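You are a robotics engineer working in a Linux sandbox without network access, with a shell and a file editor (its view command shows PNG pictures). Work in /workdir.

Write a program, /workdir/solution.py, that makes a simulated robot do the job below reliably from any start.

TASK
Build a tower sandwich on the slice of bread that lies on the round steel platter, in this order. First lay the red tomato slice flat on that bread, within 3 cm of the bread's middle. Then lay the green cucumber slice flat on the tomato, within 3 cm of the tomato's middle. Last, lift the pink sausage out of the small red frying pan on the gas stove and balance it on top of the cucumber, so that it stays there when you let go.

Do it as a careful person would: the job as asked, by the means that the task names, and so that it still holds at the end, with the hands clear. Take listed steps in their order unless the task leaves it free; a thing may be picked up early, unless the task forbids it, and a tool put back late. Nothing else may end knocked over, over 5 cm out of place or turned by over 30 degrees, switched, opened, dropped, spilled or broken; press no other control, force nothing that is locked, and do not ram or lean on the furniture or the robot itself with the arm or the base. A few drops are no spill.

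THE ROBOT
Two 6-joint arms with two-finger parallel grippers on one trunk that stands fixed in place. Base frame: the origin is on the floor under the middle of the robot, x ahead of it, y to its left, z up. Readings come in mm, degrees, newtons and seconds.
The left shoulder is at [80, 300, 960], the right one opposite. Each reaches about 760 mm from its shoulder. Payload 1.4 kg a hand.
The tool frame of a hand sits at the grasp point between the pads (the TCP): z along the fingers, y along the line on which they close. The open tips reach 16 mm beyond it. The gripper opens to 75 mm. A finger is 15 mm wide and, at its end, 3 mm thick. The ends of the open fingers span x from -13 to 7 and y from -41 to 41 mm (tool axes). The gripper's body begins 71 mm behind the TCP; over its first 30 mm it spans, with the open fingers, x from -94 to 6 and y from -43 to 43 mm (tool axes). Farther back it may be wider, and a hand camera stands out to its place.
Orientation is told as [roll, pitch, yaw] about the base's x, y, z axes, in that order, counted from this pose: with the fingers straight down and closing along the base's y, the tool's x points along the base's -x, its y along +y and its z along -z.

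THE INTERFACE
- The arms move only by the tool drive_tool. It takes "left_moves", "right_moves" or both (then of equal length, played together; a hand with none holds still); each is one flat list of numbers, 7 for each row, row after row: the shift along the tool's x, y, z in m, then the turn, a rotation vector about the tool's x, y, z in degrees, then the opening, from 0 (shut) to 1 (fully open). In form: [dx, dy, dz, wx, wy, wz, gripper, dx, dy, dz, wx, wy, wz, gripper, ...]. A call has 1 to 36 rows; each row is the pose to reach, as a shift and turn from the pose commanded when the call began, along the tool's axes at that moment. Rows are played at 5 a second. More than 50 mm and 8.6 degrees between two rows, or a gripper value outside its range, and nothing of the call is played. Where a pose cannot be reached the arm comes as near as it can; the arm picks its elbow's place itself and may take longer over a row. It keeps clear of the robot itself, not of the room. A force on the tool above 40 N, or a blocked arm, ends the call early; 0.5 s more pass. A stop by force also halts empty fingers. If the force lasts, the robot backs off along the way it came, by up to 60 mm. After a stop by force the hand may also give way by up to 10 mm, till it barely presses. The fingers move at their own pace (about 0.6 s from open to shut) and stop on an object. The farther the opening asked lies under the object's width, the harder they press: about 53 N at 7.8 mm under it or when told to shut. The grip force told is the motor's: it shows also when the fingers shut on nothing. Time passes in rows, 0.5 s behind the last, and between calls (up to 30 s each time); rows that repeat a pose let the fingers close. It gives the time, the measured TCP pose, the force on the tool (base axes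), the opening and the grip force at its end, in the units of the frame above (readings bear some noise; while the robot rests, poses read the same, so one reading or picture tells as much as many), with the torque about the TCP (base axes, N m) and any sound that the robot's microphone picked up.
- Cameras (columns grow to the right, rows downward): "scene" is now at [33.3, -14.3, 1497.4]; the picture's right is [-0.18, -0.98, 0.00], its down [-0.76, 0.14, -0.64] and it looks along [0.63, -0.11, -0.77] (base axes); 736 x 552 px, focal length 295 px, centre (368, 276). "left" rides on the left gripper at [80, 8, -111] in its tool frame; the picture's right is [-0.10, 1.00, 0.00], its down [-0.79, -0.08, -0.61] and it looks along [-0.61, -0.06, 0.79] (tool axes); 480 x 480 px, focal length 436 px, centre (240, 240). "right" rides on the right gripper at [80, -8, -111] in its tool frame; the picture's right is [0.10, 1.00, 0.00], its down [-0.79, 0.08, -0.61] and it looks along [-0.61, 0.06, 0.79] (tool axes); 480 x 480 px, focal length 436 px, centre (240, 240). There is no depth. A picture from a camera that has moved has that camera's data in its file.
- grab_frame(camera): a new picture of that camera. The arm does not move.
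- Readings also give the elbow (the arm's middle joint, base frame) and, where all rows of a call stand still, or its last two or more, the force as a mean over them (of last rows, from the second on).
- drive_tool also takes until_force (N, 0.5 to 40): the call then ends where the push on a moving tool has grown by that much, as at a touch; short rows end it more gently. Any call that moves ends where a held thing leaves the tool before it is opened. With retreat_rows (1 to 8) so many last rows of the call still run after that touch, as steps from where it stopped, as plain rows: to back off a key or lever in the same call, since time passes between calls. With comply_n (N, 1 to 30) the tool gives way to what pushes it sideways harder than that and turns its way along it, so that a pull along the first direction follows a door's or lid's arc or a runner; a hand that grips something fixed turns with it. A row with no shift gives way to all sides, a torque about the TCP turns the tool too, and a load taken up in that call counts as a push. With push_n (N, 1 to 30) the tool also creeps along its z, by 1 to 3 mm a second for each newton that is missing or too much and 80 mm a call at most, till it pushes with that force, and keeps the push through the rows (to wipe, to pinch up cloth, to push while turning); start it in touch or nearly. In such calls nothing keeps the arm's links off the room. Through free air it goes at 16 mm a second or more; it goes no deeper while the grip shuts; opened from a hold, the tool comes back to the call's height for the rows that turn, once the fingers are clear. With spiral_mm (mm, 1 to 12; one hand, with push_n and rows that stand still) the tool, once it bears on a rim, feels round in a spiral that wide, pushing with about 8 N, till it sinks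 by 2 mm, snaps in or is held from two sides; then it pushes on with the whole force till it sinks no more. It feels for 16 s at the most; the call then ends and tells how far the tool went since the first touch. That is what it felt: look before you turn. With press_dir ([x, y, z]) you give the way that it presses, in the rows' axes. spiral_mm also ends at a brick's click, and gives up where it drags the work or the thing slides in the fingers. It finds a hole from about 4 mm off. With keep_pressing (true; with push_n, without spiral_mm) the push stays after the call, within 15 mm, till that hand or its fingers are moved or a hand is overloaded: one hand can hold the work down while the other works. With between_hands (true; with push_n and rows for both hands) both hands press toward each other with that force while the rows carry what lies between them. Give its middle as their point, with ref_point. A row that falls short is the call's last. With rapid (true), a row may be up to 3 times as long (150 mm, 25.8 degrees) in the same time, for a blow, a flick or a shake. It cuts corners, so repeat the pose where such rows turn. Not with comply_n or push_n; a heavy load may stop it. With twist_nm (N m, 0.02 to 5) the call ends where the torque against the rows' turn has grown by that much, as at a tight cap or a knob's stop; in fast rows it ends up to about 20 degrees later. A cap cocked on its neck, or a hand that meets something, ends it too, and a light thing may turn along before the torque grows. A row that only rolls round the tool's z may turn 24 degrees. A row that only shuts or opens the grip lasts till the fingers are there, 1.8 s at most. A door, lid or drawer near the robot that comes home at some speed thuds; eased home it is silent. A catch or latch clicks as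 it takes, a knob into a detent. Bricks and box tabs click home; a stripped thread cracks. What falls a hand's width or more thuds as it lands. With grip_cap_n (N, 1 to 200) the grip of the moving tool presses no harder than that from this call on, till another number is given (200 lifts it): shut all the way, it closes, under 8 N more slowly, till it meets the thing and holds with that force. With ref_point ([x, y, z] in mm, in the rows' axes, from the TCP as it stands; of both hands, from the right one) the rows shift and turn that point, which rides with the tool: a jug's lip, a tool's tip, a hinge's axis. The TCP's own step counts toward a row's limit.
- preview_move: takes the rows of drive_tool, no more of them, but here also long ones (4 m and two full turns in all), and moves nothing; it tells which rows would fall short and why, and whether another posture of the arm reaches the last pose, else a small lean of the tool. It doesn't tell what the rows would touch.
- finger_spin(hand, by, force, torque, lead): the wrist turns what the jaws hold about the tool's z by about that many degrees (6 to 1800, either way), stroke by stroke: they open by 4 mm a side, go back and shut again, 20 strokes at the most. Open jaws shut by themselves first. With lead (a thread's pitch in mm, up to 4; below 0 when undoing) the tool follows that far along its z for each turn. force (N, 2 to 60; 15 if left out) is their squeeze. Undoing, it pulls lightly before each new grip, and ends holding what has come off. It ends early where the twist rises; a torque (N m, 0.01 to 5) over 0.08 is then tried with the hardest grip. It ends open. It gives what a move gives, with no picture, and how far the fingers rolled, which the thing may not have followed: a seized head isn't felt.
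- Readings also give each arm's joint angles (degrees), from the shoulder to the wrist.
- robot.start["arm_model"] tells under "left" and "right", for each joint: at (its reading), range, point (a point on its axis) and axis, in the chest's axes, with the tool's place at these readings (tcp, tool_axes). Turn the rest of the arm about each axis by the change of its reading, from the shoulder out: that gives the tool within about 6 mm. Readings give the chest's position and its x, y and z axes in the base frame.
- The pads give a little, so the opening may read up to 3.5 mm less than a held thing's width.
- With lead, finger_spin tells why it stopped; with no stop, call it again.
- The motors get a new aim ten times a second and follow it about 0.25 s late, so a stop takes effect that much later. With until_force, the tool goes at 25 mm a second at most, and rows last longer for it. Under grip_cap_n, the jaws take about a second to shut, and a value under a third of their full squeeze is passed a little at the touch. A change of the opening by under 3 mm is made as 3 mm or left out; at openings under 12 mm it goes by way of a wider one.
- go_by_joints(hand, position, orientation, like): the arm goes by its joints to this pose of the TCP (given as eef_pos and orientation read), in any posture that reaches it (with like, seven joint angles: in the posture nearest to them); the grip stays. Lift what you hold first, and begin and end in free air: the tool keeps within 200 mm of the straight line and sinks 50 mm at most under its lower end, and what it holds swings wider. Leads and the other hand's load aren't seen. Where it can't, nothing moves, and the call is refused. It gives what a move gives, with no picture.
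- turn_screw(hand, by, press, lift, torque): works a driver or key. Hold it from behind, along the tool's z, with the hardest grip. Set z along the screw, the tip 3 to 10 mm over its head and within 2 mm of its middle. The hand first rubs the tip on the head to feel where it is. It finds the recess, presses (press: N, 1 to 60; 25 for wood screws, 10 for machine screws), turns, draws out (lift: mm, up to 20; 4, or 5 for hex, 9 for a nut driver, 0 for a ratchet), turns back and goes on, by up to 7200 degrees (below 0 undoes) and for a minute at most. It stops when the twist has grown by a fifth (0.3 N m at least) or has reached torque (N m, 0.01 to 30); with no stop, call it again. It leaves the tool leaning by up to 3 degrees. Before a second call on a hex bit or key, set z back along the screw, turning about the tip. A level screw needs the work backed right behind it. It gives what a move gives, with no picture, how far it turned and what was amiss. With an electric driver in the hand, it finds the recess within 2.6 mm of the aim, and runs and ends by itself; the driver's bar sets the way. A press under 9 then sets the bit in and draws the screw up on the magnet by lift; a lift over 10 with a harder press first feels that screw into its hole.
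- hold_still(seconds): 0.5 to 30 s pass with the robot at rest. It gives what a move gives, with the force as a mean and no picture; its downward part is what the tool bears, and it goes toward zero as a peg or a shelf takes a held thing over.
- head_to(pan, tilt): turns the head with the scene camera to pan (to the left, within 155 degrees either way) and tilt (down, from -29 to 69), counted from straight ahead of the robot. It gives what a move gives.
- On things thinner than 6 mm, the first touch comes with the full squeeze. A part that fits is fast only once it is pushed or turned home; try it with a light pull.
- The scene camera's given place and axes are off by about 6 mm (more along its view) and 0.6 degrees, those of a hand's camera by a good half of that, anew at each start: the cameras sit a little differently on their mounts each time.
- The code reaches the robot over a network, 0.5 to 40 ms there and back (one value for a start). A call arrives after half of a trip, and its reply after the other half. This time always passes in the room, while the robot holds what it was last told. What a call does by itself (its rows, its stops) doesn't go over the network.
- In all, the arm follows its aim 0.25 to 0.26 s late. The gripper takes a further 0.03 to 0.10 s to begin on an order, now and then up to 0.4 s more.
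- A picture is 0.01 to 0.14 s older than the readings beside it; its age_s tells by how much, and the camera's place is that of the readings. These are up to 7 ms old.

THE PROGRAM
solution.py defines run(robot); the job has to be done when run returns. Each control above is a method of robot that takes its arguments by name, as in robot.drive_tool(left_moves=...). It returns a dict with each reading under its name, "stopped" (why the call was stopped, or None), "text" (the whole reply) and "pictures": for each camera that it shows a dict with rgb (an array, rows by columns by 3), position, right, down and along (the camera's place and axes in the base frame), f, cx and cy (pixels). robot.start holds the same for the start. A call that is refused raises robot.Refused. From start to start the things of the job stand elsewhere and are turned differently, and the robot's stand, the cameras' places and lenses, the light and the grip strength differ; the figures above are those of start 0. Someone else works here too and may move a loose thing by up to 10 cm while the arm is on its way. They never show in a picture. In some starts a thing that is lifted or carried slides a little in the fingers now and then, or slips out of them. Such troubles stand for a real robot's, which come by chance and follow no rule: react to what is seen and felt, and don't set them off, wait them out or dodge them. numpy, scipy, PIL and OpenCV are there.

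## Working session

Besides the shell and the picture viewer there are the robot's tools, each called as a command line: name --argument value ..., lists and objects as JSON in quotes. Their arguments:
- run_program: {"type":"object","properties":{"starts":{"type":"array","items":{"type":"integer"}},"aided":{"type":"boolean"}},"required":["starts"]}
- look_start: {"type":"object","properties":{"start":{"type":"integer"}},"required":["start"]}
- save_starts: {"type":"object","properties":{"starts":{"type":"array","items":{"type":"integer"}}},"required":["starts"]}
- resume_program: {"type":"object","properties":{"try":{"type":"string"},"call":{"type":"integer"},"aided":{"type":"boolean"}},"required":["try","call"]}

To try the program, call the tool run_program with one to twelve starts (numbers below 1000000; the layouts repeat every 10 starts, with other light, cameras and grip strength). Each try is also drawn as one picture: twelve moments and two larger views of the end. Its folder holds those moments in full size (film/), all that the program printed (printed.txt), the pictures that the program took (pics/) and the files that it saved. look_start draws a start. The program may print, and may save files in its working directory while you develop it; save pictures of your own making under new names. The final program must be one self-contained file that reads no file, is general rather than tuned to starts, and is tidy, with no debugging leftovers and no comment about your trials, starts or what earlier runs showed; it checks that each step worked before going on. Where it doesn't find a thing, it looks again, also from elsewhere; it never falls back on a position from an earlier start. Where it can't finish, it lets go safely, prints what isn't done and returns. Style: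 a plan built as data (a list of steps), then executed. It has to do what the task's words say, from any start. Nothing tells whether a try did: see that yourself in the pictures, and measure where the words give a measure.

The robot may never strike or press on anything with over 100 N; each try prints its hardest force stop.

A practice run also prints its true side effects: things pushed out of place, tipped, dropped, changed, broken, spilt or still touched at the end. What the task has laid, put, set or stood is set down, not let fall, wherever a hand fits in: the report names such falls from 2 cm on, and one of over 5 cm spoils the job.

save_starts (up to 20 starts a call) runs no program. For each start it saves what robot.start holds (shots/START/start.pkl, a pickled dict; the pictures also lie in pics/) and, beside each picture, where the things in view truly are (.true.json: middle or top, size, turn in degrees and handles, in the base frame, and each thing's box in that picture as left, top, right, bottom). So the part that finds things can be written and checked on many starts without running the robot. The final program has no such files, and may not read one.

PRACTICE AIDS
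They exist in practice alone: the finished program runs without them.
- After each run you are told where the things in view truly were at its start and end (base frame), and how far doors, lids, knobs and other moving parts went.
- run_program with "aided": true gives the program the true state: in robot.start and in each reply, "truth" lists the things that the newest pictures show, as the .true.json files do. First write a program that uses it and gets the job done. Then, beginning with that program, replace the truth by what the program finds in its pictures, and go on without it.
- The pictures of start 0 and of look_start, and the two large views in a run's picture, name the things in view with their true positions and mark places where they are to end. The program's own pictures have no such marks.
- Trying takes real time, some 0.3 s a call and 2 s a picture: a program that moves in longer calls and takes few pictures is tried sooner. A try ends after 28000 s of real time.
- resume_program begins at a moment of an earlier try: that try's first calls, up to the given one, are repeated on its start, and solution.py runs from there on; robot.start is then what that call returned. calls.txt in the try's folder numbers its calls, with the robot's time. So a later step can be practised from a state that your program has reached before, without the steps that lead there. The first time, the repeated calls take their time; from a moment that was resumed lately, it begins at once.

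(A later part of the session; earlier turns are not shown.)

```bash
cd /workdir/dev; ls; wc -l p*.py; cat build.sh; cat p5_cook.py
```

```text
a1.py
a2.py
above.py
base.py
build.sh
cal.py
cal2.py
cal3.py
col.py
creep.py
data.py
dent.py
desc.py
e1.py
e2.py
e3.py
e4.py
e5.py
e6.py
ev.py
faults.py
grips.py
grips2.py
harness.py
k1.py
k2.py
lag.py
m1.py
m2.py
m3.py
m4.py
m5.py
mk5.sh
mk_tom.py
mkf.sh
mkset.py
moved.py
near.py
off.py
old1
old2
p1_things.py
p2_bak.txt
p2_new.txt
p2_vision.py
p3_arm.py
p4_kitchen.py
p5_cook.py
pics.py
pin.py
pin2.py
pin3.py
rel.py
rel2.py
rep.py
res.py
roll.py
roll2.py
roll3.py
sheet.py
shifts.py
show.py
show_fit.py
show_side.py
side.py
slip.py
slip2.py
t_all.py
t_all2.py
t_bread.py
t_bread2.py
t_bread3.py
t_cuc.py
t_depth.py
t_depth2.py
t_far.py
t_fit.py
t_gauge.py
t_guess.py
t_layer.py
t_move.py
t_plan.py
t_refl.py
t_rim.py
t_sat.py
t_scene.py
t_scene2.py
t_scene3.py
t_side.py
t_size.py
t_tom.py
t_tom2.py
tilt.py
tips.py
tr.py
tr2.py
v1.py
v2.py
  139 p1_things.py
  253 p2_vision.py
  218 p3_arm.py
  166 p4_kitchen.py
  530 p5_cook.py
   17 pics.py
   21 pin.py
   12 pin2.py
   18 pin3.py
 1374 total
#!/bin/sh
cd /workdir/dev
python3 - "$1" <<'P'
import sys,ast
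src='\n\n\n'.join(open(p).read().strip('\n') for p in('p1_things.py','p2_vision.py','p3_arm.py','p4_kitchen.py','p5_cook.py'))+'\n'
if sys.argv[1]!='final': src+=open('harness.py').read()
ast.parse(src); open('../solution.py','w').write(src); print(src.count('\n'),'lines')
P
# ---------------------------------------------------------------- planning the hand's poses

def pinch_point(tilt):
    """The spot between the fingertips, in the tool frame, that belongs over a thing's middle."""
    return np.stack(np.broadcast_arrays(np.minimum(tilt / 6, 6.0), 0.0, 16.0), axis=-1)


def opening_for(kind):
    return min(kind.width + 28, FULL_OPENING)


def hovering(poses, kind):
    """Poses just clear of the thing, from which the fingers go down round it."""
    return raised(poses, 28 + kind.height, back=0.6)


def lowest_tip(poses, opening):
    """Height of the lowest corner of the fingertips."""
    tips = np.vstack([finger_corners(opening, side)[:2] for side in (-1, 1)])
    return on_hand(poses, tips)[..., 2].min(axis=-1)


def on_surface(place, height, yaw, tilt, lean, opening):
    """Poses with the pinch point over this place and the lower fingertip at this height."""
    poses = make_poses(place, yaw, tilt, lean)
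    poses = shifted(poses, -(tool_axes(poses) @ pinch_point(poses[:, 4])[..., None])[..., 0])
    return raised(poses, height - lowest_tip(poses, opening)[:, None])


def looking_at(place, yaw, tilt, lean, slant, distance):
    """Poses whose camera has this place `distance` away, `slant` degrees off the fingers' direction."""
    sight = HAND_CAMERA + distance[:, None] * heading(slant + 90)[..., [0, 2, 1]]
    poses = make_poses(place, yaw, tilt, lean)
    return shifted(poses, -(tool_axes(poses) @ sight[..., None])[..., 0])


class Planner:
    """Chooses poses and paths that the arm reaches and that keep clear of the kitchen."""

    def __init__(self, arm, kitchen):
        self.arm, self.kitchen = arm, kitchen

    def ranked(self, poses, cost, kind, opening, foot):
        """Indices of the workable poses for a thing that rests at the height `foot`, the best first."""
        kitchen, shape = self.kitchen, hand_shape(opening)
        room = np.minimum(kitchen.clearance(poses, shape, FOOD, floor=0),
                          kitchen.clearance(poses, shape[shape[:, 3] > 0], FOOD, floor=BOARD_TOP))
        indices = np.flatnonzero(room > 4)
        beneath = [other for other, seen in kitchen.things.items() if other is kind or seen.top < foot + 5]
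        cost = cost + 2 * (18 - np.minimum(room, kitchen.clearance(poses, shape, beneath, floor=0))).clip(0)
        if len(indices):
            both = np.vstack([poses[indices], hovering(poses[indices], kind)])
            easy, fair, possible = (self.arm.linkage.reaches(both, spare).reshape(2, -1).all(axis=0)
                                    for spare in (6, 4, 2))
            cost[indices] += 8 * ~easy + 16 * ~fair
            indices = indices[possible]
        return indices[np.argsort(cost[indices])]

    def grip(self, seen, goal, shunned=(), like=None):
        """A pose for taking the thing, such that the hand can lay it at `goal` as it lay.

        It is turned other than the grips in `shunned` where it can be, and much as `like` if given.
        """
        kind, natural = seen.kind, self.arm.azimuth(seen.middle)
        yaws, tilts, leans, shorts = natural + np.arange(-90, 91, 10), np.arange(0, 46, 3), [0], [0]
        if kind.rolls:
            askew = np.add.outer([-180, 0, 180], [-45, -32, -20, -10, -5, 0, 5, 10, 20, 32, 45]).ravel()
            yaws = natural + wrap(seen.yaw - natural, 180) + askew
            yaws = yaws[np.abs(yaws - natural) < 110]
            tilts, leans, shorts = np.arange(0, 64, 3), [-16, -8, 0, 8, 16], [-4, 3, 10]
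        yaw, tilt, lean, short = grid(yaws, tilts, leans, shorts)
        poses = on_surface(seen.middle - short[:, None] * heading(yaw), seen.foot, yaw, tilt, lean, opening_for(kind))
        cost = (tilt + 0.05 * lean ** 2 + 0.12 * np.abs(yaw - natural) + 0.2 * (short + 4) ** 2
                + 0.04 * kind.rolls * wrap(yaw - seen.yaw, 180) ** 2)
        if like is not None:
            cost += np.abs(poses[:, 3:] - like[3:]) @ [1.0, 1.5, 1.0]
        for earlier in shunned:
            cost += 30 * (np.abs(wrap(yaw - earlier[3], 180)) < 35) * (not kind.rolls)
        hopeless = set()
        for pose in poses[self.ranked(poses, cost, kind, opening_for(kind), seen.foot)]:
            if tuple(pose[4:]) not in hopeless:
                with suppress(Trouble):
                    self.lay(kind, goal + 25 * heading(self.arm.azimuth(goal)), pose)
                    return pose
                hopeless.add(tuple(pose[4:]))
        raise Trouble(f"the hand has no way to take the {kind.name} where it lies")

    def lay(self, kind, goal, grip, leeway=0):
        """A pose for setting a thing down on `goal`, tilted at most `leeway` more than its `grip`."""
        turn, extra = grid(np.arange(-72, 73, 6), np.arange(0, leeway + 1, 3))
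        poses = on_surface(goal, goal[2], self.arm.azimuth(goal) + turn, grip[4] + extra, grip[5], kind.width)
        order = self.ranked(poses, 0.4 * np.abs(turn) + 10 * extra, kind, kind.width + 20, goal[2])
        if not len(order):
            raise Trouble(f"the hand has no way to lay the {kind.name} down")
        return poses[order[0]]

    def viewpoint(self, seen, yaw, balls):
        """A pose, turned by about this yaw, from which the hand camera sees the thing well."""
        turn, tilt, slant, distance = grid(np.arange(-60, 61, 20), np.arange(0, 46, 5), [17, 22, 27],
                                           np.arange(210, 430, 30))
        poses = looking_at(seen.middle, yaw + turn, tilt, 0.0, slant, distance)
        cameras = on_hand(poses, HAND_CAMERA[None])[:, 0]
        outline = (seen.middle - cameras)[:, None] + seen.kind.half_length * heading(np.arange(0, 360, 45))
        outline = outline @ tool_axes(poses)
        fit = ((np.degrees(np.arctan2(-outline[..., 0], outline[..., 2])).min(axis=1) > 11.5)
               & (tilt + slant < 62) & (self.kitchen.clearance(poses, balls) > 18))
        if fit.any():
            fit[fit] = self.arm.linkage.reaches(poses[fit], 4)
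        if not fit.any():
            raise Trouble(f"the hand camera has no view of the {seen.kind.name}")
        cost = (distance + 3 * np.abs(tilt - 8) + 2 * np.abs(turn) - 2 * slant
                + 60 * (5 - self.kitchen.sight_room(cameras, seen)).clip(0))
        return poses[fit][cost[fit].argmin()]

    def side_view(self, place):
        """A pose from which the left hand's camera sees this place from low down on its left."""
        yaw, distance = grid([-65, -75, -55, -85, -45, -95], np.array([355, 335, 380, 315]))
        poses = looking_at(place, yaw, 41.0, 0.0, 21.0, distance)
        fit = self.arm.linkage.reaches(poses, 3) & (self.kitchen.clearance(poses, hand_shape(FULL_OPENING)) > 20)
        if not fit.any():
            raise Trouble("the left hand has no view of the sandwich")
        return poses[fit][0]

    def path(self, goal, balls):
        """A low way round the arm's foot to this pose, rising over whatever stands between."""
        arm, start = self.arm, self.arm.pose
        count = int(max(np.linalg.norm(goal[:3] - start[:3]) / 20, np.abs(goal[3:] - start[3:]).sum() / 6)) + 3
        share = np.linspace(0, 1, count)
        poses = np.linspace(start, goal, count)
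        outward = heading(np.linspace(arm.azimuth(start), arm.azimuth(goal), count))
        radius = np.linspace(apart(start, arm.base), apart(goal, arm.base), count)
        ends = self.kitchen.clearance(np.array([start, goal]), balls) - 2
        margin = np.minimum(25, np.minimum(ends[0] + 6 * np.arange(count), ends[1] + 6 * np.arange(count)[::-1]))
        rises = np.arange(0, 220, 7.0)
        bulge = np.minimum(1, 4 * np.minimum(share, 1 - share))
        slopes = 18 * np.abs(np.subtract.outer(np.arange(count), np.arange(count)))
        options = []
        for pull in (0, 25, 50, 80, 120, 180, -40, -80):
            poses[:, :2] = (arm.base + (radius - pull * bulge)[:, None] * outward)[:, :2]
            lifted = shifted(np.repeat(poses[:, None], len(rises), axis=1), rises[:, None] * UP)
            clear = self.kitchen.clearance(lifted.reshape(-1, 6), balls).reshape(count, -1) >= margin[:, None]
            rise = (rises[clear.argmax(axis=1)] - slopes).max(axis=1)
            path = shifted(poses, rise[:, None] * UP)
            if (self.kitchen.clearance(path, balls) >= margin - 3).all() and arm.linkage.reaches(path[1:-1], 1).all():
                toward_edge = max(0, min(start[0], goal[0]) - 25 - path[:, 0].min())
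                options.append((rise.max() + 0.25 * abs(pull) + 2 * toward_edge, path))
                if rise.max() < 15:
                    break
        if not options:
            raise Trouble("the arm has no clear way to its goal")
        return [*min(options, key=lambda option: option[0])[1], goal]


# ---------------------------------------------------------------- doing the job

def offset(view, upper, lower):
    """The way from the middle of the lower thing to that of the upper, taking this one to rest on it."""
    return view.at_height(upper, lower.top + upper.kind.height / 2).middle - lower.middle


@dataclass
class Load:
    """What the hand holds, how it was taken, and where its middle is in the tool frame."""
    kind: Kind
    grip: np.ndarray
    middle: np.ndarray

    def seen_at(self, pose):
        """Where the load should be when the hand has this pose."""
        return Sighting(self.kind, on_hand(pose, self.middle[None])[0], pose[3], spread=np.eye(3) * 5.0 ** 2)


class Cook:
    """The right hand does the work; the left one lends its camera for a view from the side."""
    HEAD_POSES = ((-18, 52), (-40, 60), (5, 45))
    SEARCH_AZIMUTHS = (-35, 0, 35)
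    SECOND_LOOKS = (0, 30, -30)
    PARKED_RIGHT, PARKED_LEFT = -88, 68

    def __init__(self, robot):
        self.robot = robot
        self.arm, self.left_arm = Arm(robot, "right", make_way=self.move_left_hand), Arm(robot, "left")
        self.kitchen = Kitchen(self.arm.base)
        self.planner, self.left_planner = Planner(self.arm, self.kitchen), Planner(self.left_arm, self.kitchen)
        self.things = self.kitchen.things
        self.load = self.watched = None
        self.trail = [self.arm.pose]
        self.done, self.offsets = set(), {}
        self.failed_grips = []

    # ---- moving

    def outline(self):
        """Balls round the hand and what it holds."""
        if self.load is None:
            return hand_shape(self.arm.width)
        kind, grip = self.load.kind, self.load.grip
        surface = Rotation.from_rotvec(UP * np.radians(grip[3])).apply(kind.surface()[::5])
        held = self.load.middle + surface @ tool_axes(grip)
        return np.vstack([hand_shape(self.arm.width), np.c_[held, np.zeros(len(held))]])

    def travel(self, goal):
        lag = self.arm.aim - self.arm.pose
        self.trail = self.planner.path(goal, self.outline())
        shares = np.linspace(1, 0, len(self.trail))
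        self.arm.drive(*[pose + share * lag for pose, share in zip(self.trail, shares)][1:], rest=1)
        self.check_load()

    def back_out(self):
        """Goes back the way that the hand last came."""
        reached = np.linalg.norm(self.trail - self.arm.pose, axis=1).argmin()
        self.arm.drive(*self.trail[reached::-1], rest=1)

    def park(self):
        """Takes the working hand up and out of the head camera's view."""
        arm = self.arm
        if arm.pose[2] < 990 or apart(arm.pose, arm.base) > 300:
            goal = arm.drawn_in(np.clip(arm.azimuth(arm.pose), -40, 30))
            try:
                self.travel(goal)
            except Trouble:
                self.back_out()
                self.travel(goal)
        if abs(arm.azimuth(arm.aim) - self.PARKED_RIGHT) > 1:
            arm.swing(self.PARKED_RIGHT)

    def move_left_hand(self, place=None):
        """Puts the left hand's camera on this place or, without one, parks that hand; failing that, it stays."""
        arm, planner = self.left_arm, self.left_planner
        self.kitchen.lookout = None
        with suppress(Trouble):
            goal = arm.drawn_in(self.PARKED_LEFT) if place is None else planner.side_view(place)
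            arm.drive(*planner.path(goal, hand_shape(FULL_OPENING))[1:], rest=1)
            self.watched = place
        self.kitchen.lookout = arm.pose

    def check_load(self):
        if self.load and not self.arm.holds():
            raise Trouble(f"the {self.load.kind.name} slipped out of the hand")

    # ---- looking

    def picture(self, camera):
        return View(self.robot.grab_frame(camera=camera)["pictures"][camera])

    def view_from(self, arm):
        view = self.picture(arm.side)
        for side in (-1, 1):
            view.hidden |= view.shadow_of(on_hand(arm.pose, finger_corners(arm.width, side)))
        return view

    def view_of(self, kind, yaw):
        """Brings the working hand's camera near a thing and takes a picture."""
        self.travel(self.planner.viewpoint(self.things[kind], yaw, self.outline()))
        return self.view_from(self.arm)

    def search_views(self):
        """Views of the worktop with their slack in height: from the head, then from the hand, then near the bread."""
        for pan, tilt in self.HEAD_POSES:
            self.robot.head_to(pan=pan, tilt=tilt)
            yield self.picture("scene"), 3
        self.move_left_hand()
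        for azimuth in self.SEARCH_AZIMUTHS:
            self.arm.swing(azimuth, tilt=8.0)
            yield self.view_from(self.arm), 15
        if BREAD in self.things and self.kitchen.pan is not None:
            for turn in (-40, 40):
                yield self.view_of(BREAD, self.arm.azimuth(self.things[BREAD].middle) + turn), 40

    def survey(self, step):
        """Looks from one place after another till all that the step needs is found."""
        wanted = [kind for kind in (*FOOD, JUG) if not (self.is_stacked(kind) and kind in self.things)]
        needed = {BREAD, step.thing, step.base}
        if self.kitchen.pan is None:
            # The arm has to keep clear of the pan's handle, and the pan is known by the sausage in it.
            needed.add(SAUSAGE)
        self.park()
        for view, height_slack in self.search_views():
            for kind in list(wanted):
                seen = self.kitchen.recognise(view, kind, height_slack)
                if seen:
                    self.things[kind] = seen
                    wanted.remove(kind)
            if needed.issubset(self.things):
                return self.park()
        raise Trouble("not found: " + ", ".join(kind.name for kind in needed.difference(self.things)))

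    def is_stacked(self, kind):
        return kind is BREAD or any(step.thing is kind for step in self.done)

    def look_for(self, view, kind, slack, within):
        """The best sighting of a thing near where it was last seen; one far from there has to be a clear one."""
        guess = self.things[kind].middle.copy()
        if self.is_stacked(kind):
            guess[2] = stack_height(kind) - kind.height / 2
        found = view.find(kind, guess, slack, within, lying_on(kind))
        return next((seen for seen in found if seen.match > 0.7 or apart(seen.middle, guess) < 50), None)

    def sight(self, view, kind, slack, within):
        """Looks for a thing with the working hand's camera, and notes where it is now."""
        seen = self.look_for(view, kind, slack, within)
        if seen:
            self.kitchen.note(view, seen)
        return seen

    def approach(self, kind, yaw):
        """Brings the hand camera near a thing, from one side or another, till it sees the thing."""
        for turn in self.SECOND_LOOKS:
            if self.sight(self.view_of(kind, yaw + turn), kind, (60, 60), 130):
                return
        self.lose(kind)

    def lose(self, kind):
        self.kitchen.misses.append(self.things.pop(kind))
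        self.done -= {step for step in PLAN if step.thing is kind}
        raise Trouble(f"the {kind.name} is not where it was seen")

    def infer(self, view, step, lower):
        """A layer whose outline is hard to make out: it lies on `lower` as it last did, if its colour shows there."""
        if lower and step in self.done:
            expected = replace(lower, kind=step.thing, middle=lower.middle + self.offsets[step])
            if view.shows_traces_of(expected):
                return expected
        return None

    def find_layer(self, view, kind, within=130, merit=0.75):
        """A layer of the sandwich by its own outline or, if that has less merit, by that of the layer beneath."""
        seen = self.look_for(view, kind, (60, 25), within)
        for step in PLAN:
            if step.thing is kind and not (seen and seen.merit > merit):
                seen = self.infer(view, step, self.look_for(view, step.base, (60, 25), within)) or seen
        return seen

    def judge(self, view, steps):
        """Notes, from the bread up, which of these steps hold; returns the layers that the view shows."""
        layers = {BREAD: self.sight(view, BREAD, (60, 15), 130)}
        for step in steps:
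            upper, lower = self.sight(view, step.thing, (60, 15), 130), layers[step.base]
            if upper and lower:
                self.offsets[step] = offset(view, upper, lower)
                tolerance = NUDGED_TOLERANCE if step in self.done else step.tolerance
                lies_right = np.hypot(*self.offsets[step][:2]) <= tolerance
                (self.done.add if lies_right else self.done.discard)(step)
            layers[step.thing] = upper or self.infer(view, step, lower)
        return layers

    def inspect(self, step, yaw):
        """Whether the step's thing is seen to lie on its base; earlier steps are checked again."""
        self.arm.set_opening(FULL_OPENING, rest=0)
        for turn in self.SECOND_LOOKS:
            layers = self.judge(self.view_of(BREAD, yaw + turn), PLAN[:PLAN.index(step) + 1])
            if layers[step.thing] and layers[step.base]:
                return step in self.done
        self.lose(step.base if layers[step.thing] else step.thing)

    # ---- taking and laying

    def pick_up(self, kind, goal):
        arm = self.arm
        arm.set_opening(opening_for(kind), rest=0)
        self.approach(kind, arm.azimuth(self.things[kind].middle))
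        grip = self.planner.grip(self.things[kind], goal, self.failed_grips)
        self.failed_grips.append(grip)
        if grip[4] > STEEPEST_HOVER_VIEW:
            self.approach(kind, grip[3])
        else:
            self.travel(hovering(grip, kind))
            if not self.sight(self.view_from(arm), kind, (15, 30), 30):
                raise Trouble(f"the {kind.name} is no longer under the hand")
        seen = self.things[kind]
        grip = self.planner.grip(seen, goal, like=grip)
        if np.abs(hovering(grip, kind) - arm.pose).max() > 12:
            self.travel(hovering(grip, kind))
        beneath = [other for other in FOOD[:FOOD.index(kind)] if self.kitchen.lies_near(other, seen.middle, 1)]
        if BREAD in beneath:
            foot = BREAD_TOP + sum(layer.height for layer in beneath[1:])
            arm.ease_down(raised(grip, foot + 2 - seen.foot))
        else:
            arm.touch_down(grip)
            if self.kitchen.on_platter(grip):
                # The platter's side slopes, so fingers that are nearly shut get further down.
                arm.set_opening(kind.width + 8)
                arm.touch_down(grip)
            arm.drive(raised(arm.aim, (kind.pinched - arm.width) / 2 * abs(np.sin(np.radians(grip[5])))))
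        if not arm.pinch(kind):
            raise Trouble(f"the fingers did not close on the {kind.name}")
        middle = np.append(seen.middle[:2], lowest_tip(arm.pose, arm.width) + kind.height / 2)
        self.load = Load(kind, arm.pose, (middle - arm.pose[:3]) @ tool_axes(arm.pose) * [1, 0, 1])
        if not (self.kitchen.on_stove(middle) or self.kitchen.on_platter(middle)):
            self.kitchen.vacated.append(middle - UP * kind.height / 2)
        del self.things[kind]
        self.failed_grips.clear()
        self.lift(kind)
        self.check_load()

    def lift(self, kind):
        """Rises from a surface to where the hand may travel."""
        low = self.arm.aim
        self.arm.drive(raised(low, 22), raised(hovering(low, kind), 6), stride=10, rest=1)

    def hover_over(self, base):
        """Brings the load over `base`; returns the hand's turn, a gauge, and the base as seen from the side."""
        arm, load = self.arm, self.load
        for _ in range(3):
            pose = self.planner.lay(load.kind, self.top_of(base), load.grip, leeway=6)
            pose[:2] += (self.things[base].middle - load.seen_at(pose).middle)[:2]
            self.travel(raised(pose, HOVER_GAP, back=0.3))
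            gauge, side_view = Gauge(pose[:3]), self.view_from(self.left_arm)
            from_side = self.find_layer(side_view, base, merit=0)
            self.gauge_from_side(gauge, side_view, from_side)
            self.gauge_from_above(gauge, base, within=130)
            shift = (gauge.position() - pose[:3]) * [1, 1, 0]
            self.things[base].middle = self.things[base].middle + shift
            if len(gauge.readings) == 3 and np.linalg.norm(shift) < 25:
                break
        if len(gauge.readings) == 1:
            self.lose(base)
        return pose[3:], gauge, from_side

    def gauge_from_side(self, gauge, view, base):
        held = view.find_held(self.load.seen_at(self.arm.pose), 60)
        if held and base:
            gauge.note("side", self.arm.pose, held, base)

    def gauge_from_above(self, gauge, base, within):
        view, expected = self.view_from(self.arm), self.load.seen_at(self.arm.pose)
        seen = self.find_layer(view, base, within)
        if seen:
            held = view.find_held(expected, 14) or expected
            gauge.note("above", self.arm.pose, replace(held, middle=(held.middle + expected.middle) / 2), seen)

    def check_base(self, base):
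        """Makes sure that `base` has not left the layer beneath it."""
        for step in [step for step in self.done if step.thing is base]:
            view = self.view_from(self.arm)
            upper, lower = self.find_layer(view, base), self.look_for(view, step.base, (60, 25), 130)
            if upper and lower and np.hypot(*offset(view, upper, lower)[:2]) > NUDGED_TOLERANCE:
                self.done.discard(step)
                raise Trouble(f"the {base.name} has left the {step.base.name}")

    def lay(self, step):
        """Lines the load up just over the middle of its base, and lets it go without pressing on anything."""
        base = step.base
        turn, gauge, from_side = self.hover_over(base)
        self.check_base(base)
        for _ in range(3):
            before = gauge.position()
            self.arm.ease_down(np.append(before + UP * LOOKING_GAP, turn))
            self.gauge_from_side(gauge, self.view_from(self.left_arm), from_side)
            self.gauge_from_above(gauge, base, within=45)
            if np.linalg.norm(gauge.position() - before) < 5:
                break
        # A round thing tips forward and rolls a little to the right as it is let go.
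        allowance = step.thing.rolls * (3.2 * heading(turn[0] + 90) - 2 * heading(turn[0]))
        self.set_down(np.append(gauge.position() + allowance + UP * step.gap, turn))

    def put_aside(self):
        """Sets the load down where it was taken or, if that was on the platter, on a free spot."""
        kind, pose = self.load.kind, self.load.grip
        if self.kitchen.on_platter(pose):
            pose = self.planner.lay(kind, self.kitchen.free_spot(), pose, leeway=6)
        self.travel(hovering(pose, kind))
        self.set_down(raised(pose, RETURN_GAP))

    def set_down(self, pose):
        """Lowers the load to this pose, lets go and rises."""
        arm, load = self.arm, self.load
        arm.ease_down(pose)
        self.check_load()
        self.things[load.kind], self.load = load.seen_at(arm.pose), None
        arm.set_opening(load.kind.width + 6, rest=4)
        arm.set_opening(load.kind.width + 18, rest=20 if load.kind.rolls else 2)
        self.lift(load.kind)

    def top_of(self, kind):
        return np.append(self.things[kind].middle[:2], stack_height(kind))

    def carry_out(self, step):
        self.done &= set(PLAN[:PLAN.index(step)])
        self.survey(step)
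        goal = self.top_of(step.base)
        if self.watched is None or apart(self.watched, goal) > 45:
            self.move_left_hand(goal)
        if apart(self.things[step.thing].middle, goal) < 45 and self.inspect(step, self.arm.azimuth(goal)):
            return
        for kind in lying_on(step.thing)[::-1]:
            if any(self.kitchen.lies_near(kind, place, step.thing.radius)
                   for place in (goal, self.things[step.thing].middle) if self.kitchen.on_platter(place)):
                self.pick_up(kind, self.kitchen.free_spot())
                self.put_aside()
        self.pick_up(step.thing, goal)
        self.lay(step)
        if not self.inspect(step, self.arm.pose[3]):
            raise Trouble(f"the {step.thing.name} is not in its place on the {step.base.name}")

    def let_go(self):
        """Puts back what the hand still holds, and lifts the open hand off whatever it touches."""
        arm = self.arm
        with suppress(Trouble, self.robot.Refused):
            arm.drive(arm.aim, rest=2)
            self.check_load()
            if self.load:
                return self.put_aside()
        self.load = None
        with suppress(Trouble, self.robot.Refused):
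            arm.set_opening(max(arm.opening, arm.width + 18))
            room = self.kitchen.clearance(arm.pose[None], self.outline(), floor=BOARD_TOP)[0]
            if room < 15 or self.kitchen.in_pan(arm.pose):
                arm.drive(raised(arm.aim, 30, back=0.45), stride=10)


def run(robot):
    cook = Cook(robot)
    cook.left_arm.swing(cook.PARKED_LEFT)
    for _ in range(MOST_TRIES):
        step = next((step for step in PLAN if step not in cook.done), None)
        if step is None:
            break
        try:
            cook.carry_out(step)
            print(f"The {step.thing.name} lies on the {step.base.name}.")
        except (Trouble, robot.Refused) as trouble:
            print(f"Trouble with the {step.thing.name}: {trouble}.")
            cook.let_go()
    with suppress(Trouble, robot.Refused):
        cook.park()
        cook.move_left_hand()
    for step in PLAN:
        if step not in cook.done:
            print(f"Not done: the {step.thing.name} does not lie on the {step.base.name}.")
```

```bash
cd /workdir/dev; cat p1_things.py p3_arm.py
```

```text
"""Builds a tower sandwich: tomato on the bread, cucumber on the tomato, sausage on the cucumber.

The head camera tells roughly where things are. The right hand's camera guides that hand to a thing,
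and the fingertips find the surface under it by touch. Over the sandwich the two hand cameras, one
from above and one from the side, line the load up; it is let go without pressing, and then checked.

Lengths are in mm, angles in degrees, places in the base frame. A hand pose is the array
[x, y, z, yaw, tilt, lean]: with the last three at zero the fingers point down; tilt swings them
ahead, lean lifts one finger above the other.
"""
from contextlib import suppress
from dataclasses import dataclass, replace

import cv2
import numpy as np
from scipy.optimize import least_squares
from scipy.spatial.transform import Rotation

UP = np.array([0.0, 0.0, 1.0])


# ---------------------------------------------------------------- the things and the plan

@dataclass(frozen=True)
class Kind:
    """A thing's colour and shape: a flat core of half sides `core`, grown by `radius`.

    The fingers hold it, without harm, at the opening `pinched`. From its mirror image in the steel
    a `pale` thing is told by its brightness, a vivid one by the least contrast at its `edge`.
    """
    name: str
    hue: tuple
    saturation: float
    radius: float
    height: float
    core: tuple = (0.0, 0.0)
    pinched: float = 0.0
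    rolls: bool = False
    pale: bool = False
    edge: float = 0.0

    @property
    def width(self):
        return 2 * (self.radius + self.core[1])

    @property
    def half_length(self):
        return self.radius + self.core[0]

    def surface(self):
        """Points on the thing's outside, about its middle."""
        rings = [(1.0, -1.0), (1.0, 1.0)]
        if self.rolls:
            rings = [(np.cos(a), np.sin(a)) for a in np.linspace(-1.5, 1.5, 11)]
        around = heading(np.arange(4, 360, 8))
        return np.vstack([around * self.radius * spread + np.sign(around) * [*self.core, 0]
                          + UP * rise * self.height / 2 for spread, rise in rings])


BREAD = Kind("bread", (31, 66), 0.08, 23.5, 2.0, core=(30.3, 30.3), pale=True)
TOMATO = Kind("tomato slice", (0, 13), 0.27, 27.8, 8.0, pinched=54.0, edge=32.0)
CUCUMBER = Kind("cucumber slice", (58, 150), 0.11, 20.0, 6.0, pinched=39.9)
SAUSAGE = Kind("sausage", (10.5, 25), 0.2, 9.5, 19.0, core=(30.5, 0.0), pinched=15.8, rolls=True)
JUG = Kind("jug", (-15, 4), 0.25, 32.0, 85.0)
FOOD = (BREAD, TOMATO, CUCUMBER, SAUSAGE)


@dataclass(frozen=True)
class Step:
    """Lay `thing` on `base`, with its middle at most `tolerance` from the middle of the base.

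    It is let go `gap` above its base, so that the fingers do not press on the layers beneath.
    Once it lies right, later steps may nudge it up to `NUDGED_TOLERANCE` from that middle.
    """
    thing: Kind
    base: Kind
    tolerance: float
    gap: float


PLAN = [
    Step(TOMATO, BREAD, tolerance=22.0, gap=7.5),
    Step(CUCUMBER, TOMATO, tolerance=16.0, gap=6.0),
    Step(SAUSAGE, CUCUMBER, tolerance=15.0, gap=5.5),
]
NUDGED_TOLERANCE = 24.0

# Nominal sizes of the kitchenware; they give first guesses and room to keep, no more.
WORKTOP = 800.0
BOARD_TOP, BREAD_TOP = WORKTOP + 14, WORKTOP + 30
PLATTER_RIM, PLATTER_RADIUS = WORKTOP + 37, 112.0
STOVE_TOP, GRILL_TOP, BACK_ROW_TOP = WORKTOP + 70, WORKTOP + 150, WORKTOP + 330
PAN_FLOOR, PAN_RIM, PAN_RADIUS = WORKTOP + 93, WORKTOP + 130, 95.0
HANDLE_HEIGHT, HANDLE_END = WORKTOP + 137, 245.0
JUG_TOP, JUG_RADIUS = WORKTOP + 200, 60.0

HOVER_GAP, LOOKING_GAP, RETURN_GAP = 34.0, 15.0, 4.0
STEEPEST_HOVER_VIEW = 42.0
DISTANT_VIEW_DOUBT = 28.0
MOST_TRIES = 15


class Trouble(Exception):
    """A part of a step did not work; the step may be tried again."""


def lying_on(kind):
    """The kinds that the plan lays over this one."""
    return [step.thing for index, step in enumerate(PLAN) if kind in [earlier.base for earlier in PLAN[:index + 1]]]


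def stack_height(kind):
    """Height of the top of this kind in the finished sandwich."""
    return BREAD_TOP + sum(layer.height for layer in FOOD[1:FOOD.index(kind) + 1])


def heading(yaw):
    """Level unit vector(s) of the given yaw."""
    angle = np.radians(yaw)
    return np.stack([np.cos(angle), np.sin(angle), np.zeros_like(angle)], axis=-1)


def bearing(vector):
    return np.degrees(np.arctan2(vector[..., 1], vector[..., 0]))


def wrap(angle, period=360):
    return (angle + period / 2) % period - period / 2


def apart(a, b):
    """Level distance of two places."""
    return float(np.hypot(a[0] - b[0], a[1] - b[1]))


def grid(*axes):
    """Every combination of the given values, as one flat array for each axis."""
    return [values.ravel() for values in np.meshgrid(*axes)]

# ---------------------------------------------------------------- the arms

FINGERS_DOWN = np.diag([-1.0, 1.0, -1.0])
FULL_OPENING, FINGER_STEP = 75.0, 3.2
LEAST_GRIP, FIRM_GRIP = 0.55, 2.2
HAND_CAMERA = np.array([80.0, 0.0, -111.0])


def make_poses(places, yaw, tilt, lean):
    angles = np.stack(np.broadcast_arrays(yaw, tilt, lean), axis=-1)
    return np.concatenate(np.broadcast_arrays(places, angles), axis=-1).astype(float)


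def tool_axes(poses):
    """The tool's axes, as columns, at the given pose(s)."""
    angles = poses[..., [3, 5, 4]] * [1, 1, -1]
    return Rotation.from_euler("ZXY", angles, degrees=True).as_matrix() @ FINGERS_DOWN


def on_hand(poses, points):
    """Where these tool-frame points are at the given pose(s)."""
    return poses[..., None, :3] + points @ np.swapaxes(tool_axes(poses), -1, -2)


def shifted(poses, shift):
    return np.concatenate([poses[..., :3] + shift, poses[..., 3:]], axis=-1)


def raised(poses, rise, back=0.0):
    """Poses lifted in the plane of the pads; a tilted hand draws back by the share `back`."""
    yaw, tilt, lean = np.moveaxis(poses[..., 3:, None], -2, 0)
    way = (UP + np.tan(np.radians(lean)) * heading(yaw[..., 0] - 90)
           - back * np.sin(np.radians(tilt)) * heading(yaw[..., 0]))
    return shifted(poses, rise * way)


def finger_corners(opening, side):
    """Tool-frame corners of one finger: its tip's two first, then those of its root."""
    inner = opening / 2
    return np.array([[7, inner + 2, 16], [-8, inner + 2, 16], [6, inner + 27, -60], [-90, inner + 27, -60],
                     [6, inner, -60], [-90, inner, -60]]) * [1, side, 1]


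def hand_shape(opening):
    """Balls (x, y, z, radius in the tool frame) that outline the right hand and its camera."""
    edges = [((0, -4, -140, 8), (87, -9, -120, 8)), ((-44, 0, -125, 35), (-44, 0, -195, 45))]
    for side in (-1, 1):
        front, rear, front_root, rear_root = np.c_[finger_corners(opening, side)[:4], np.zeros(4)]
        edges += [(front, front_root), (rear, rear_root), (front_root, rear_root),
                  (front_root, (6, 43 * side, -100, 0)), (rear_root, (-94, 43 * side, -100, 0)),
                  ((2, 39 * side, -97, 4), (2, 0, -97, 4)), ((6, 43 * side, -100, 0), (-94, 43 * side, -100, 0))]
        edges += [((-94, 43 * side, back, 0), (-94, 0, back, 0)) for back in (-71, -100)]
    return np.vstack([np.linspace(a, b, 7) for a, b in edges] + [(87, -9, -120, 19)])


class Linkage:
    """The arm's joints, to tell which poses it reaches."""
    JOINTS = [0, 1, 3, 4, 5, 6]
    ELBOW = 2

    def __init__(self, start, side):
        model = start["arm_model"][side]
        chest, axes = np.array(start["chest position"]), np.array(start["chest axes"])
        self.rest, self.limits, pivots, hinges = (np.array(model[key])[self.JOINTS]
                                                  for key in ("at", "range", "point", "axis"))
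        self.pivots = chest + pivots @ axes
        self.hinges = hinges @ axes / np.linalg.norm(hinges, axis=1, keepdims=True)
        self.tcp = chest + np.array(model["tcp"]) @ axes
        self.tool = Rotation.from_matrix((np.array(model["tool_axes"]) @ axes).T).as_matrix()
        self.base = self.pivots[0] * [1, 1, 0]

    def forward(self, angles):
        """The TCP, the tool's axes and the Jacobian for each row of joint angles."""
        turn, shift = np.tile(np.eye(3), (len(angles), 1, 1)), np.zeros((len(angles), 3))
        pivots, hinges = [], []
        for pivot, hinge, change in zip(self.pivots, self.hinges, np.radians(angles - self.rest).T):
            pivots.append(turn @ pivot + shift)
            hinges.append(turn @ hinge)
            turn = turn @ Rotation.from_rotvec(change[:, None] * hinge).as_matrix()
            shift = pivots[-1] - turn @ pivot
        tcp = turn @ self.tcp + shift
        jacobian = np.concatenate([np.cross(hinges, tcp - np.array(pivots)), 200 * np.array(hinges)], axis=2)
        return tcp, turn @ self.tool, jacobian.transpose(1, 2, 0)

    def reaches(self, poses, spare):
        """Which poses are reached with `spare` degrees left in each joint and a bent elbow."""
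        low, high = self.limits[:, 0] + spare, self.limits[:, 1] - spare
        low[self.ELBOW] = 15 + 3.5 * spare
        angles = np.tile(self.rest, (len(poses), 1))
        angles[:, 0] += self.hinges[0, 2] * (bearing(poses[:, :3] - self.base) - bearing(self.tcp - self.base))
        wanted = tool_axes(poses)
        for _ in range(16):
            tcp, tool, jacobian = self.forward(angles)
            twist = Rotation.from_matrix(wanted @ tool.transpose(0, 2, 1)).as_rotvec()
            error = np.c_[poses[:, :3] - tcp, 200 * twist]
            transposed = jacobian.transpose(0, 2, 1)
            step = np.linalg.solve(transposed @ jacobian + 100 * np.eye(6), transposed @ error[..., None])[..., 0]
            step /= np.maximum(1, 2.5 * np.abs(step).max(axis=1, keepdims=True))
            angles = np.clip(angles + np.degrees(step), low, high)
        return np.linalg.norm(error, axis=1) < 1


class Arm:
    """Drives one arm. `aim` is the pose last commanded, `pose` the one last measured.

    `make_way` is called when the robot tells that the other arm is in the way.
    """

    def __init__(self, robot, side, make_way=lambda: None):
        self.robot, self.side, self.make_way = robot, side, make_way
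        self.linkage = Linkage(robot.start, side)
        self.base = self.linkage.base
        self.read(robot.start)
        self.aim, self.opening = self.pose, FULL_OPENING

    def read(self, reply):
        turn = Rotation.from_euler("xyz", reply[f"{self.side}_orientation"], degrees=True)
        yaw, lean, pitch = turn.as_euler("ZXY", degrees=True)
        self.pose = np.array([*reply[f"{self.side}_eef_pos"], yaw, -pitch, lean])
        self.width, self.squeeze = reply[f"{self.side}_width"], reply[f"{self.side}_gripper_force"]

    def azimuth(self, places):
        return bearing(places[..., :3] - self.base)

    def drive(self, *path, stride=30.0, rest=0, restarts=3):
        """Moves the aim through these poses, and rests there for `rest` rows.

        A soft thing that gives between the fingers may be reported lost; while they feel it, the move goes on.
        """
        poses = [self.aim]
        for pose in path:
            change = np.abs(pose - poses[-1])
            rows = max(np.linalg.norm(change[:3]) / stride, change[3:].sum() / 8, 1)
            poses += list(np.linspace(poses[-1], pose, int(np.ceil(rows)) + 1)[1:])
        poses = np.array(poses[1:] + poses[-1:] * rest)
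        for batch in np.array_split(poses, int(np.ceil(len(poses) / 36))):
            axes = tool_axes(self.aim)
            rows = np.c_[(batch[:, :3] - self.aim[:3]) @ axes / 1000,
                         Rotation.from_matrix(axes.T @ tool_axes(batch)).as_rotvec(degrees=True),
                         np.full(len(batch), self.opening / FULL_OPENING)]
            reply = self.robot.drive_tool(**{f"{self.side}_moves": rows.ravel().tolist()})
            self.read(reply)
            self.aim = batch[-1]
            if reply["stopped"] or "out of reach" in reply["text"]:
                self.aim = self.pose
            if "left the tool" in (reply["stopped"] or "") and self.squeeze >= LEAST_GRIP and restarts:
                reached = np.linalg.norm(poses - self.pose, axis=1).argmin()
                return self.drive(*poses[reached:], stride=stride, restarts=restarts - 1)
            if reply["stopped"]:
                raise Trouble(reply["stopped"].split(";")[0])
            if "other arm" in reply["text"]:
                self.make_way()

    def set_opening(self, opening, rest=2):
        """Moves the fingers alone; a call that is stopped is repeated."""
        aim, self.opening = self.aim, float(np.clip(opening, 0, FULL_OPENING))
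        for _ in range(2):
            with suppress(Trouble):
                return self.drive(aim, rest=rest)

    def pinch(self, kind):
        """Closes the fingers on a soft thing, only as far as it takes to hold it; tells if they do."""
        for steps in (3, 2, 1, 0):
            self.set_opening(kind.pinched + steps * FINGER_STEP)
            if self.squeeze > FIRM_GRIP:
                break
        # Fingers that overshoot come back with the next call, so only that one tells how they hold.
        self.set_opening(self.opening)
        return any(self.holds() for _ in range(2)) and self.width < kind.pinched + 2 * FINGER_STEP

    def holds(self):
        """Whether the fingers feel something between them; if several readings deny it, they close a step more."""
        for closing in (0, 0, 0, FINGER_STEP):
            if self.squeeze < LEAST_GRIP:
                self.set_opening(self.opening - closing)
        return self.squeeze >= LEAST_GRIP and self.width > FINGER_STEP

    def descend(self, pose, beyond=0.0):
        """Lowers the hand in small steps to this pose, or up to `beyond` past it; tells if it was stopped.

        A stopped hand is left resting lightly on what it met. The farther the arm is stretched,
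        the longer the hand may stick even in free air.
        """
        self.drive(self.aim + raised(pose, np.clip(self.pose[2] - pose[2], 5, 16)) - self.pose)
        lowest, patience = pose[2] - beyond, 3 + apart(pose, self.base) / 62
        trail = [(self.aim[2], self.pose[2])]
        while self.pose[2] > lowest + 0.7 and len(trail) < 30:
            drift = raised(pose, self.pose[2] - pose[2]) - self.pose
            steering = 0.6 if self.pose[2] > pose[2] + 5 or not beyond else 0.2
            step = np.clip(self.pose[2] - lowest, 1.5, 3.0)
            self.drive(raised(self.aim + steering * drift * [1, 1, 0, 0, 0, 0], -step))
            trail.append((self.aim[2], self.pose[2]))
            earlier = np.array([entry for entry in trail if entry[0] > self.aim[2] + patience - 0.5])
            lag = self.pose[2] - self.aim[2]
            if len(earlier) and self.pose[2] > earlier[:, 1].min() - 2 and lag > patience / 2:
                free_lag = np.clip(np.median(earlier[:, 1] - earlier[:, 0]), 2.5, lag)
                self.drive(raised(self.aim, lag - free_lag + 0.5))
                return True
        return False

    def touch_down(self, pose):
        """Sets the fingertips lightly on the hard surface near this pose."""
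        if not self.descend(pose, beyond=24):
            raise Trouble("the fingers met nothing where they should have touched down")

    def ease_down(self, pose):
        """Lowers the hand to this pose in free air; it backs off if it meets anything."""
        if self.descend(pose):
            self.drive(raised(self.aim, 5))

    def drawn_in(self, azimuth, tilt=0.0):
        """Pose(s) near the arm's foot and high above the worktop."""
        return make_poses(self.base + 235 * heading(azimuth) + UP * 1020, azimuth, tilt, 0.0)

    def swing(self, azimuth, tilt=0.0):
        """Turns the drawn-in arm to this azimuth."""
        self.drive(*self.drawn_in(np.linspace(self.azimuth(self.aim), azimuth, 10)[1:], tilt), rest=1)
```

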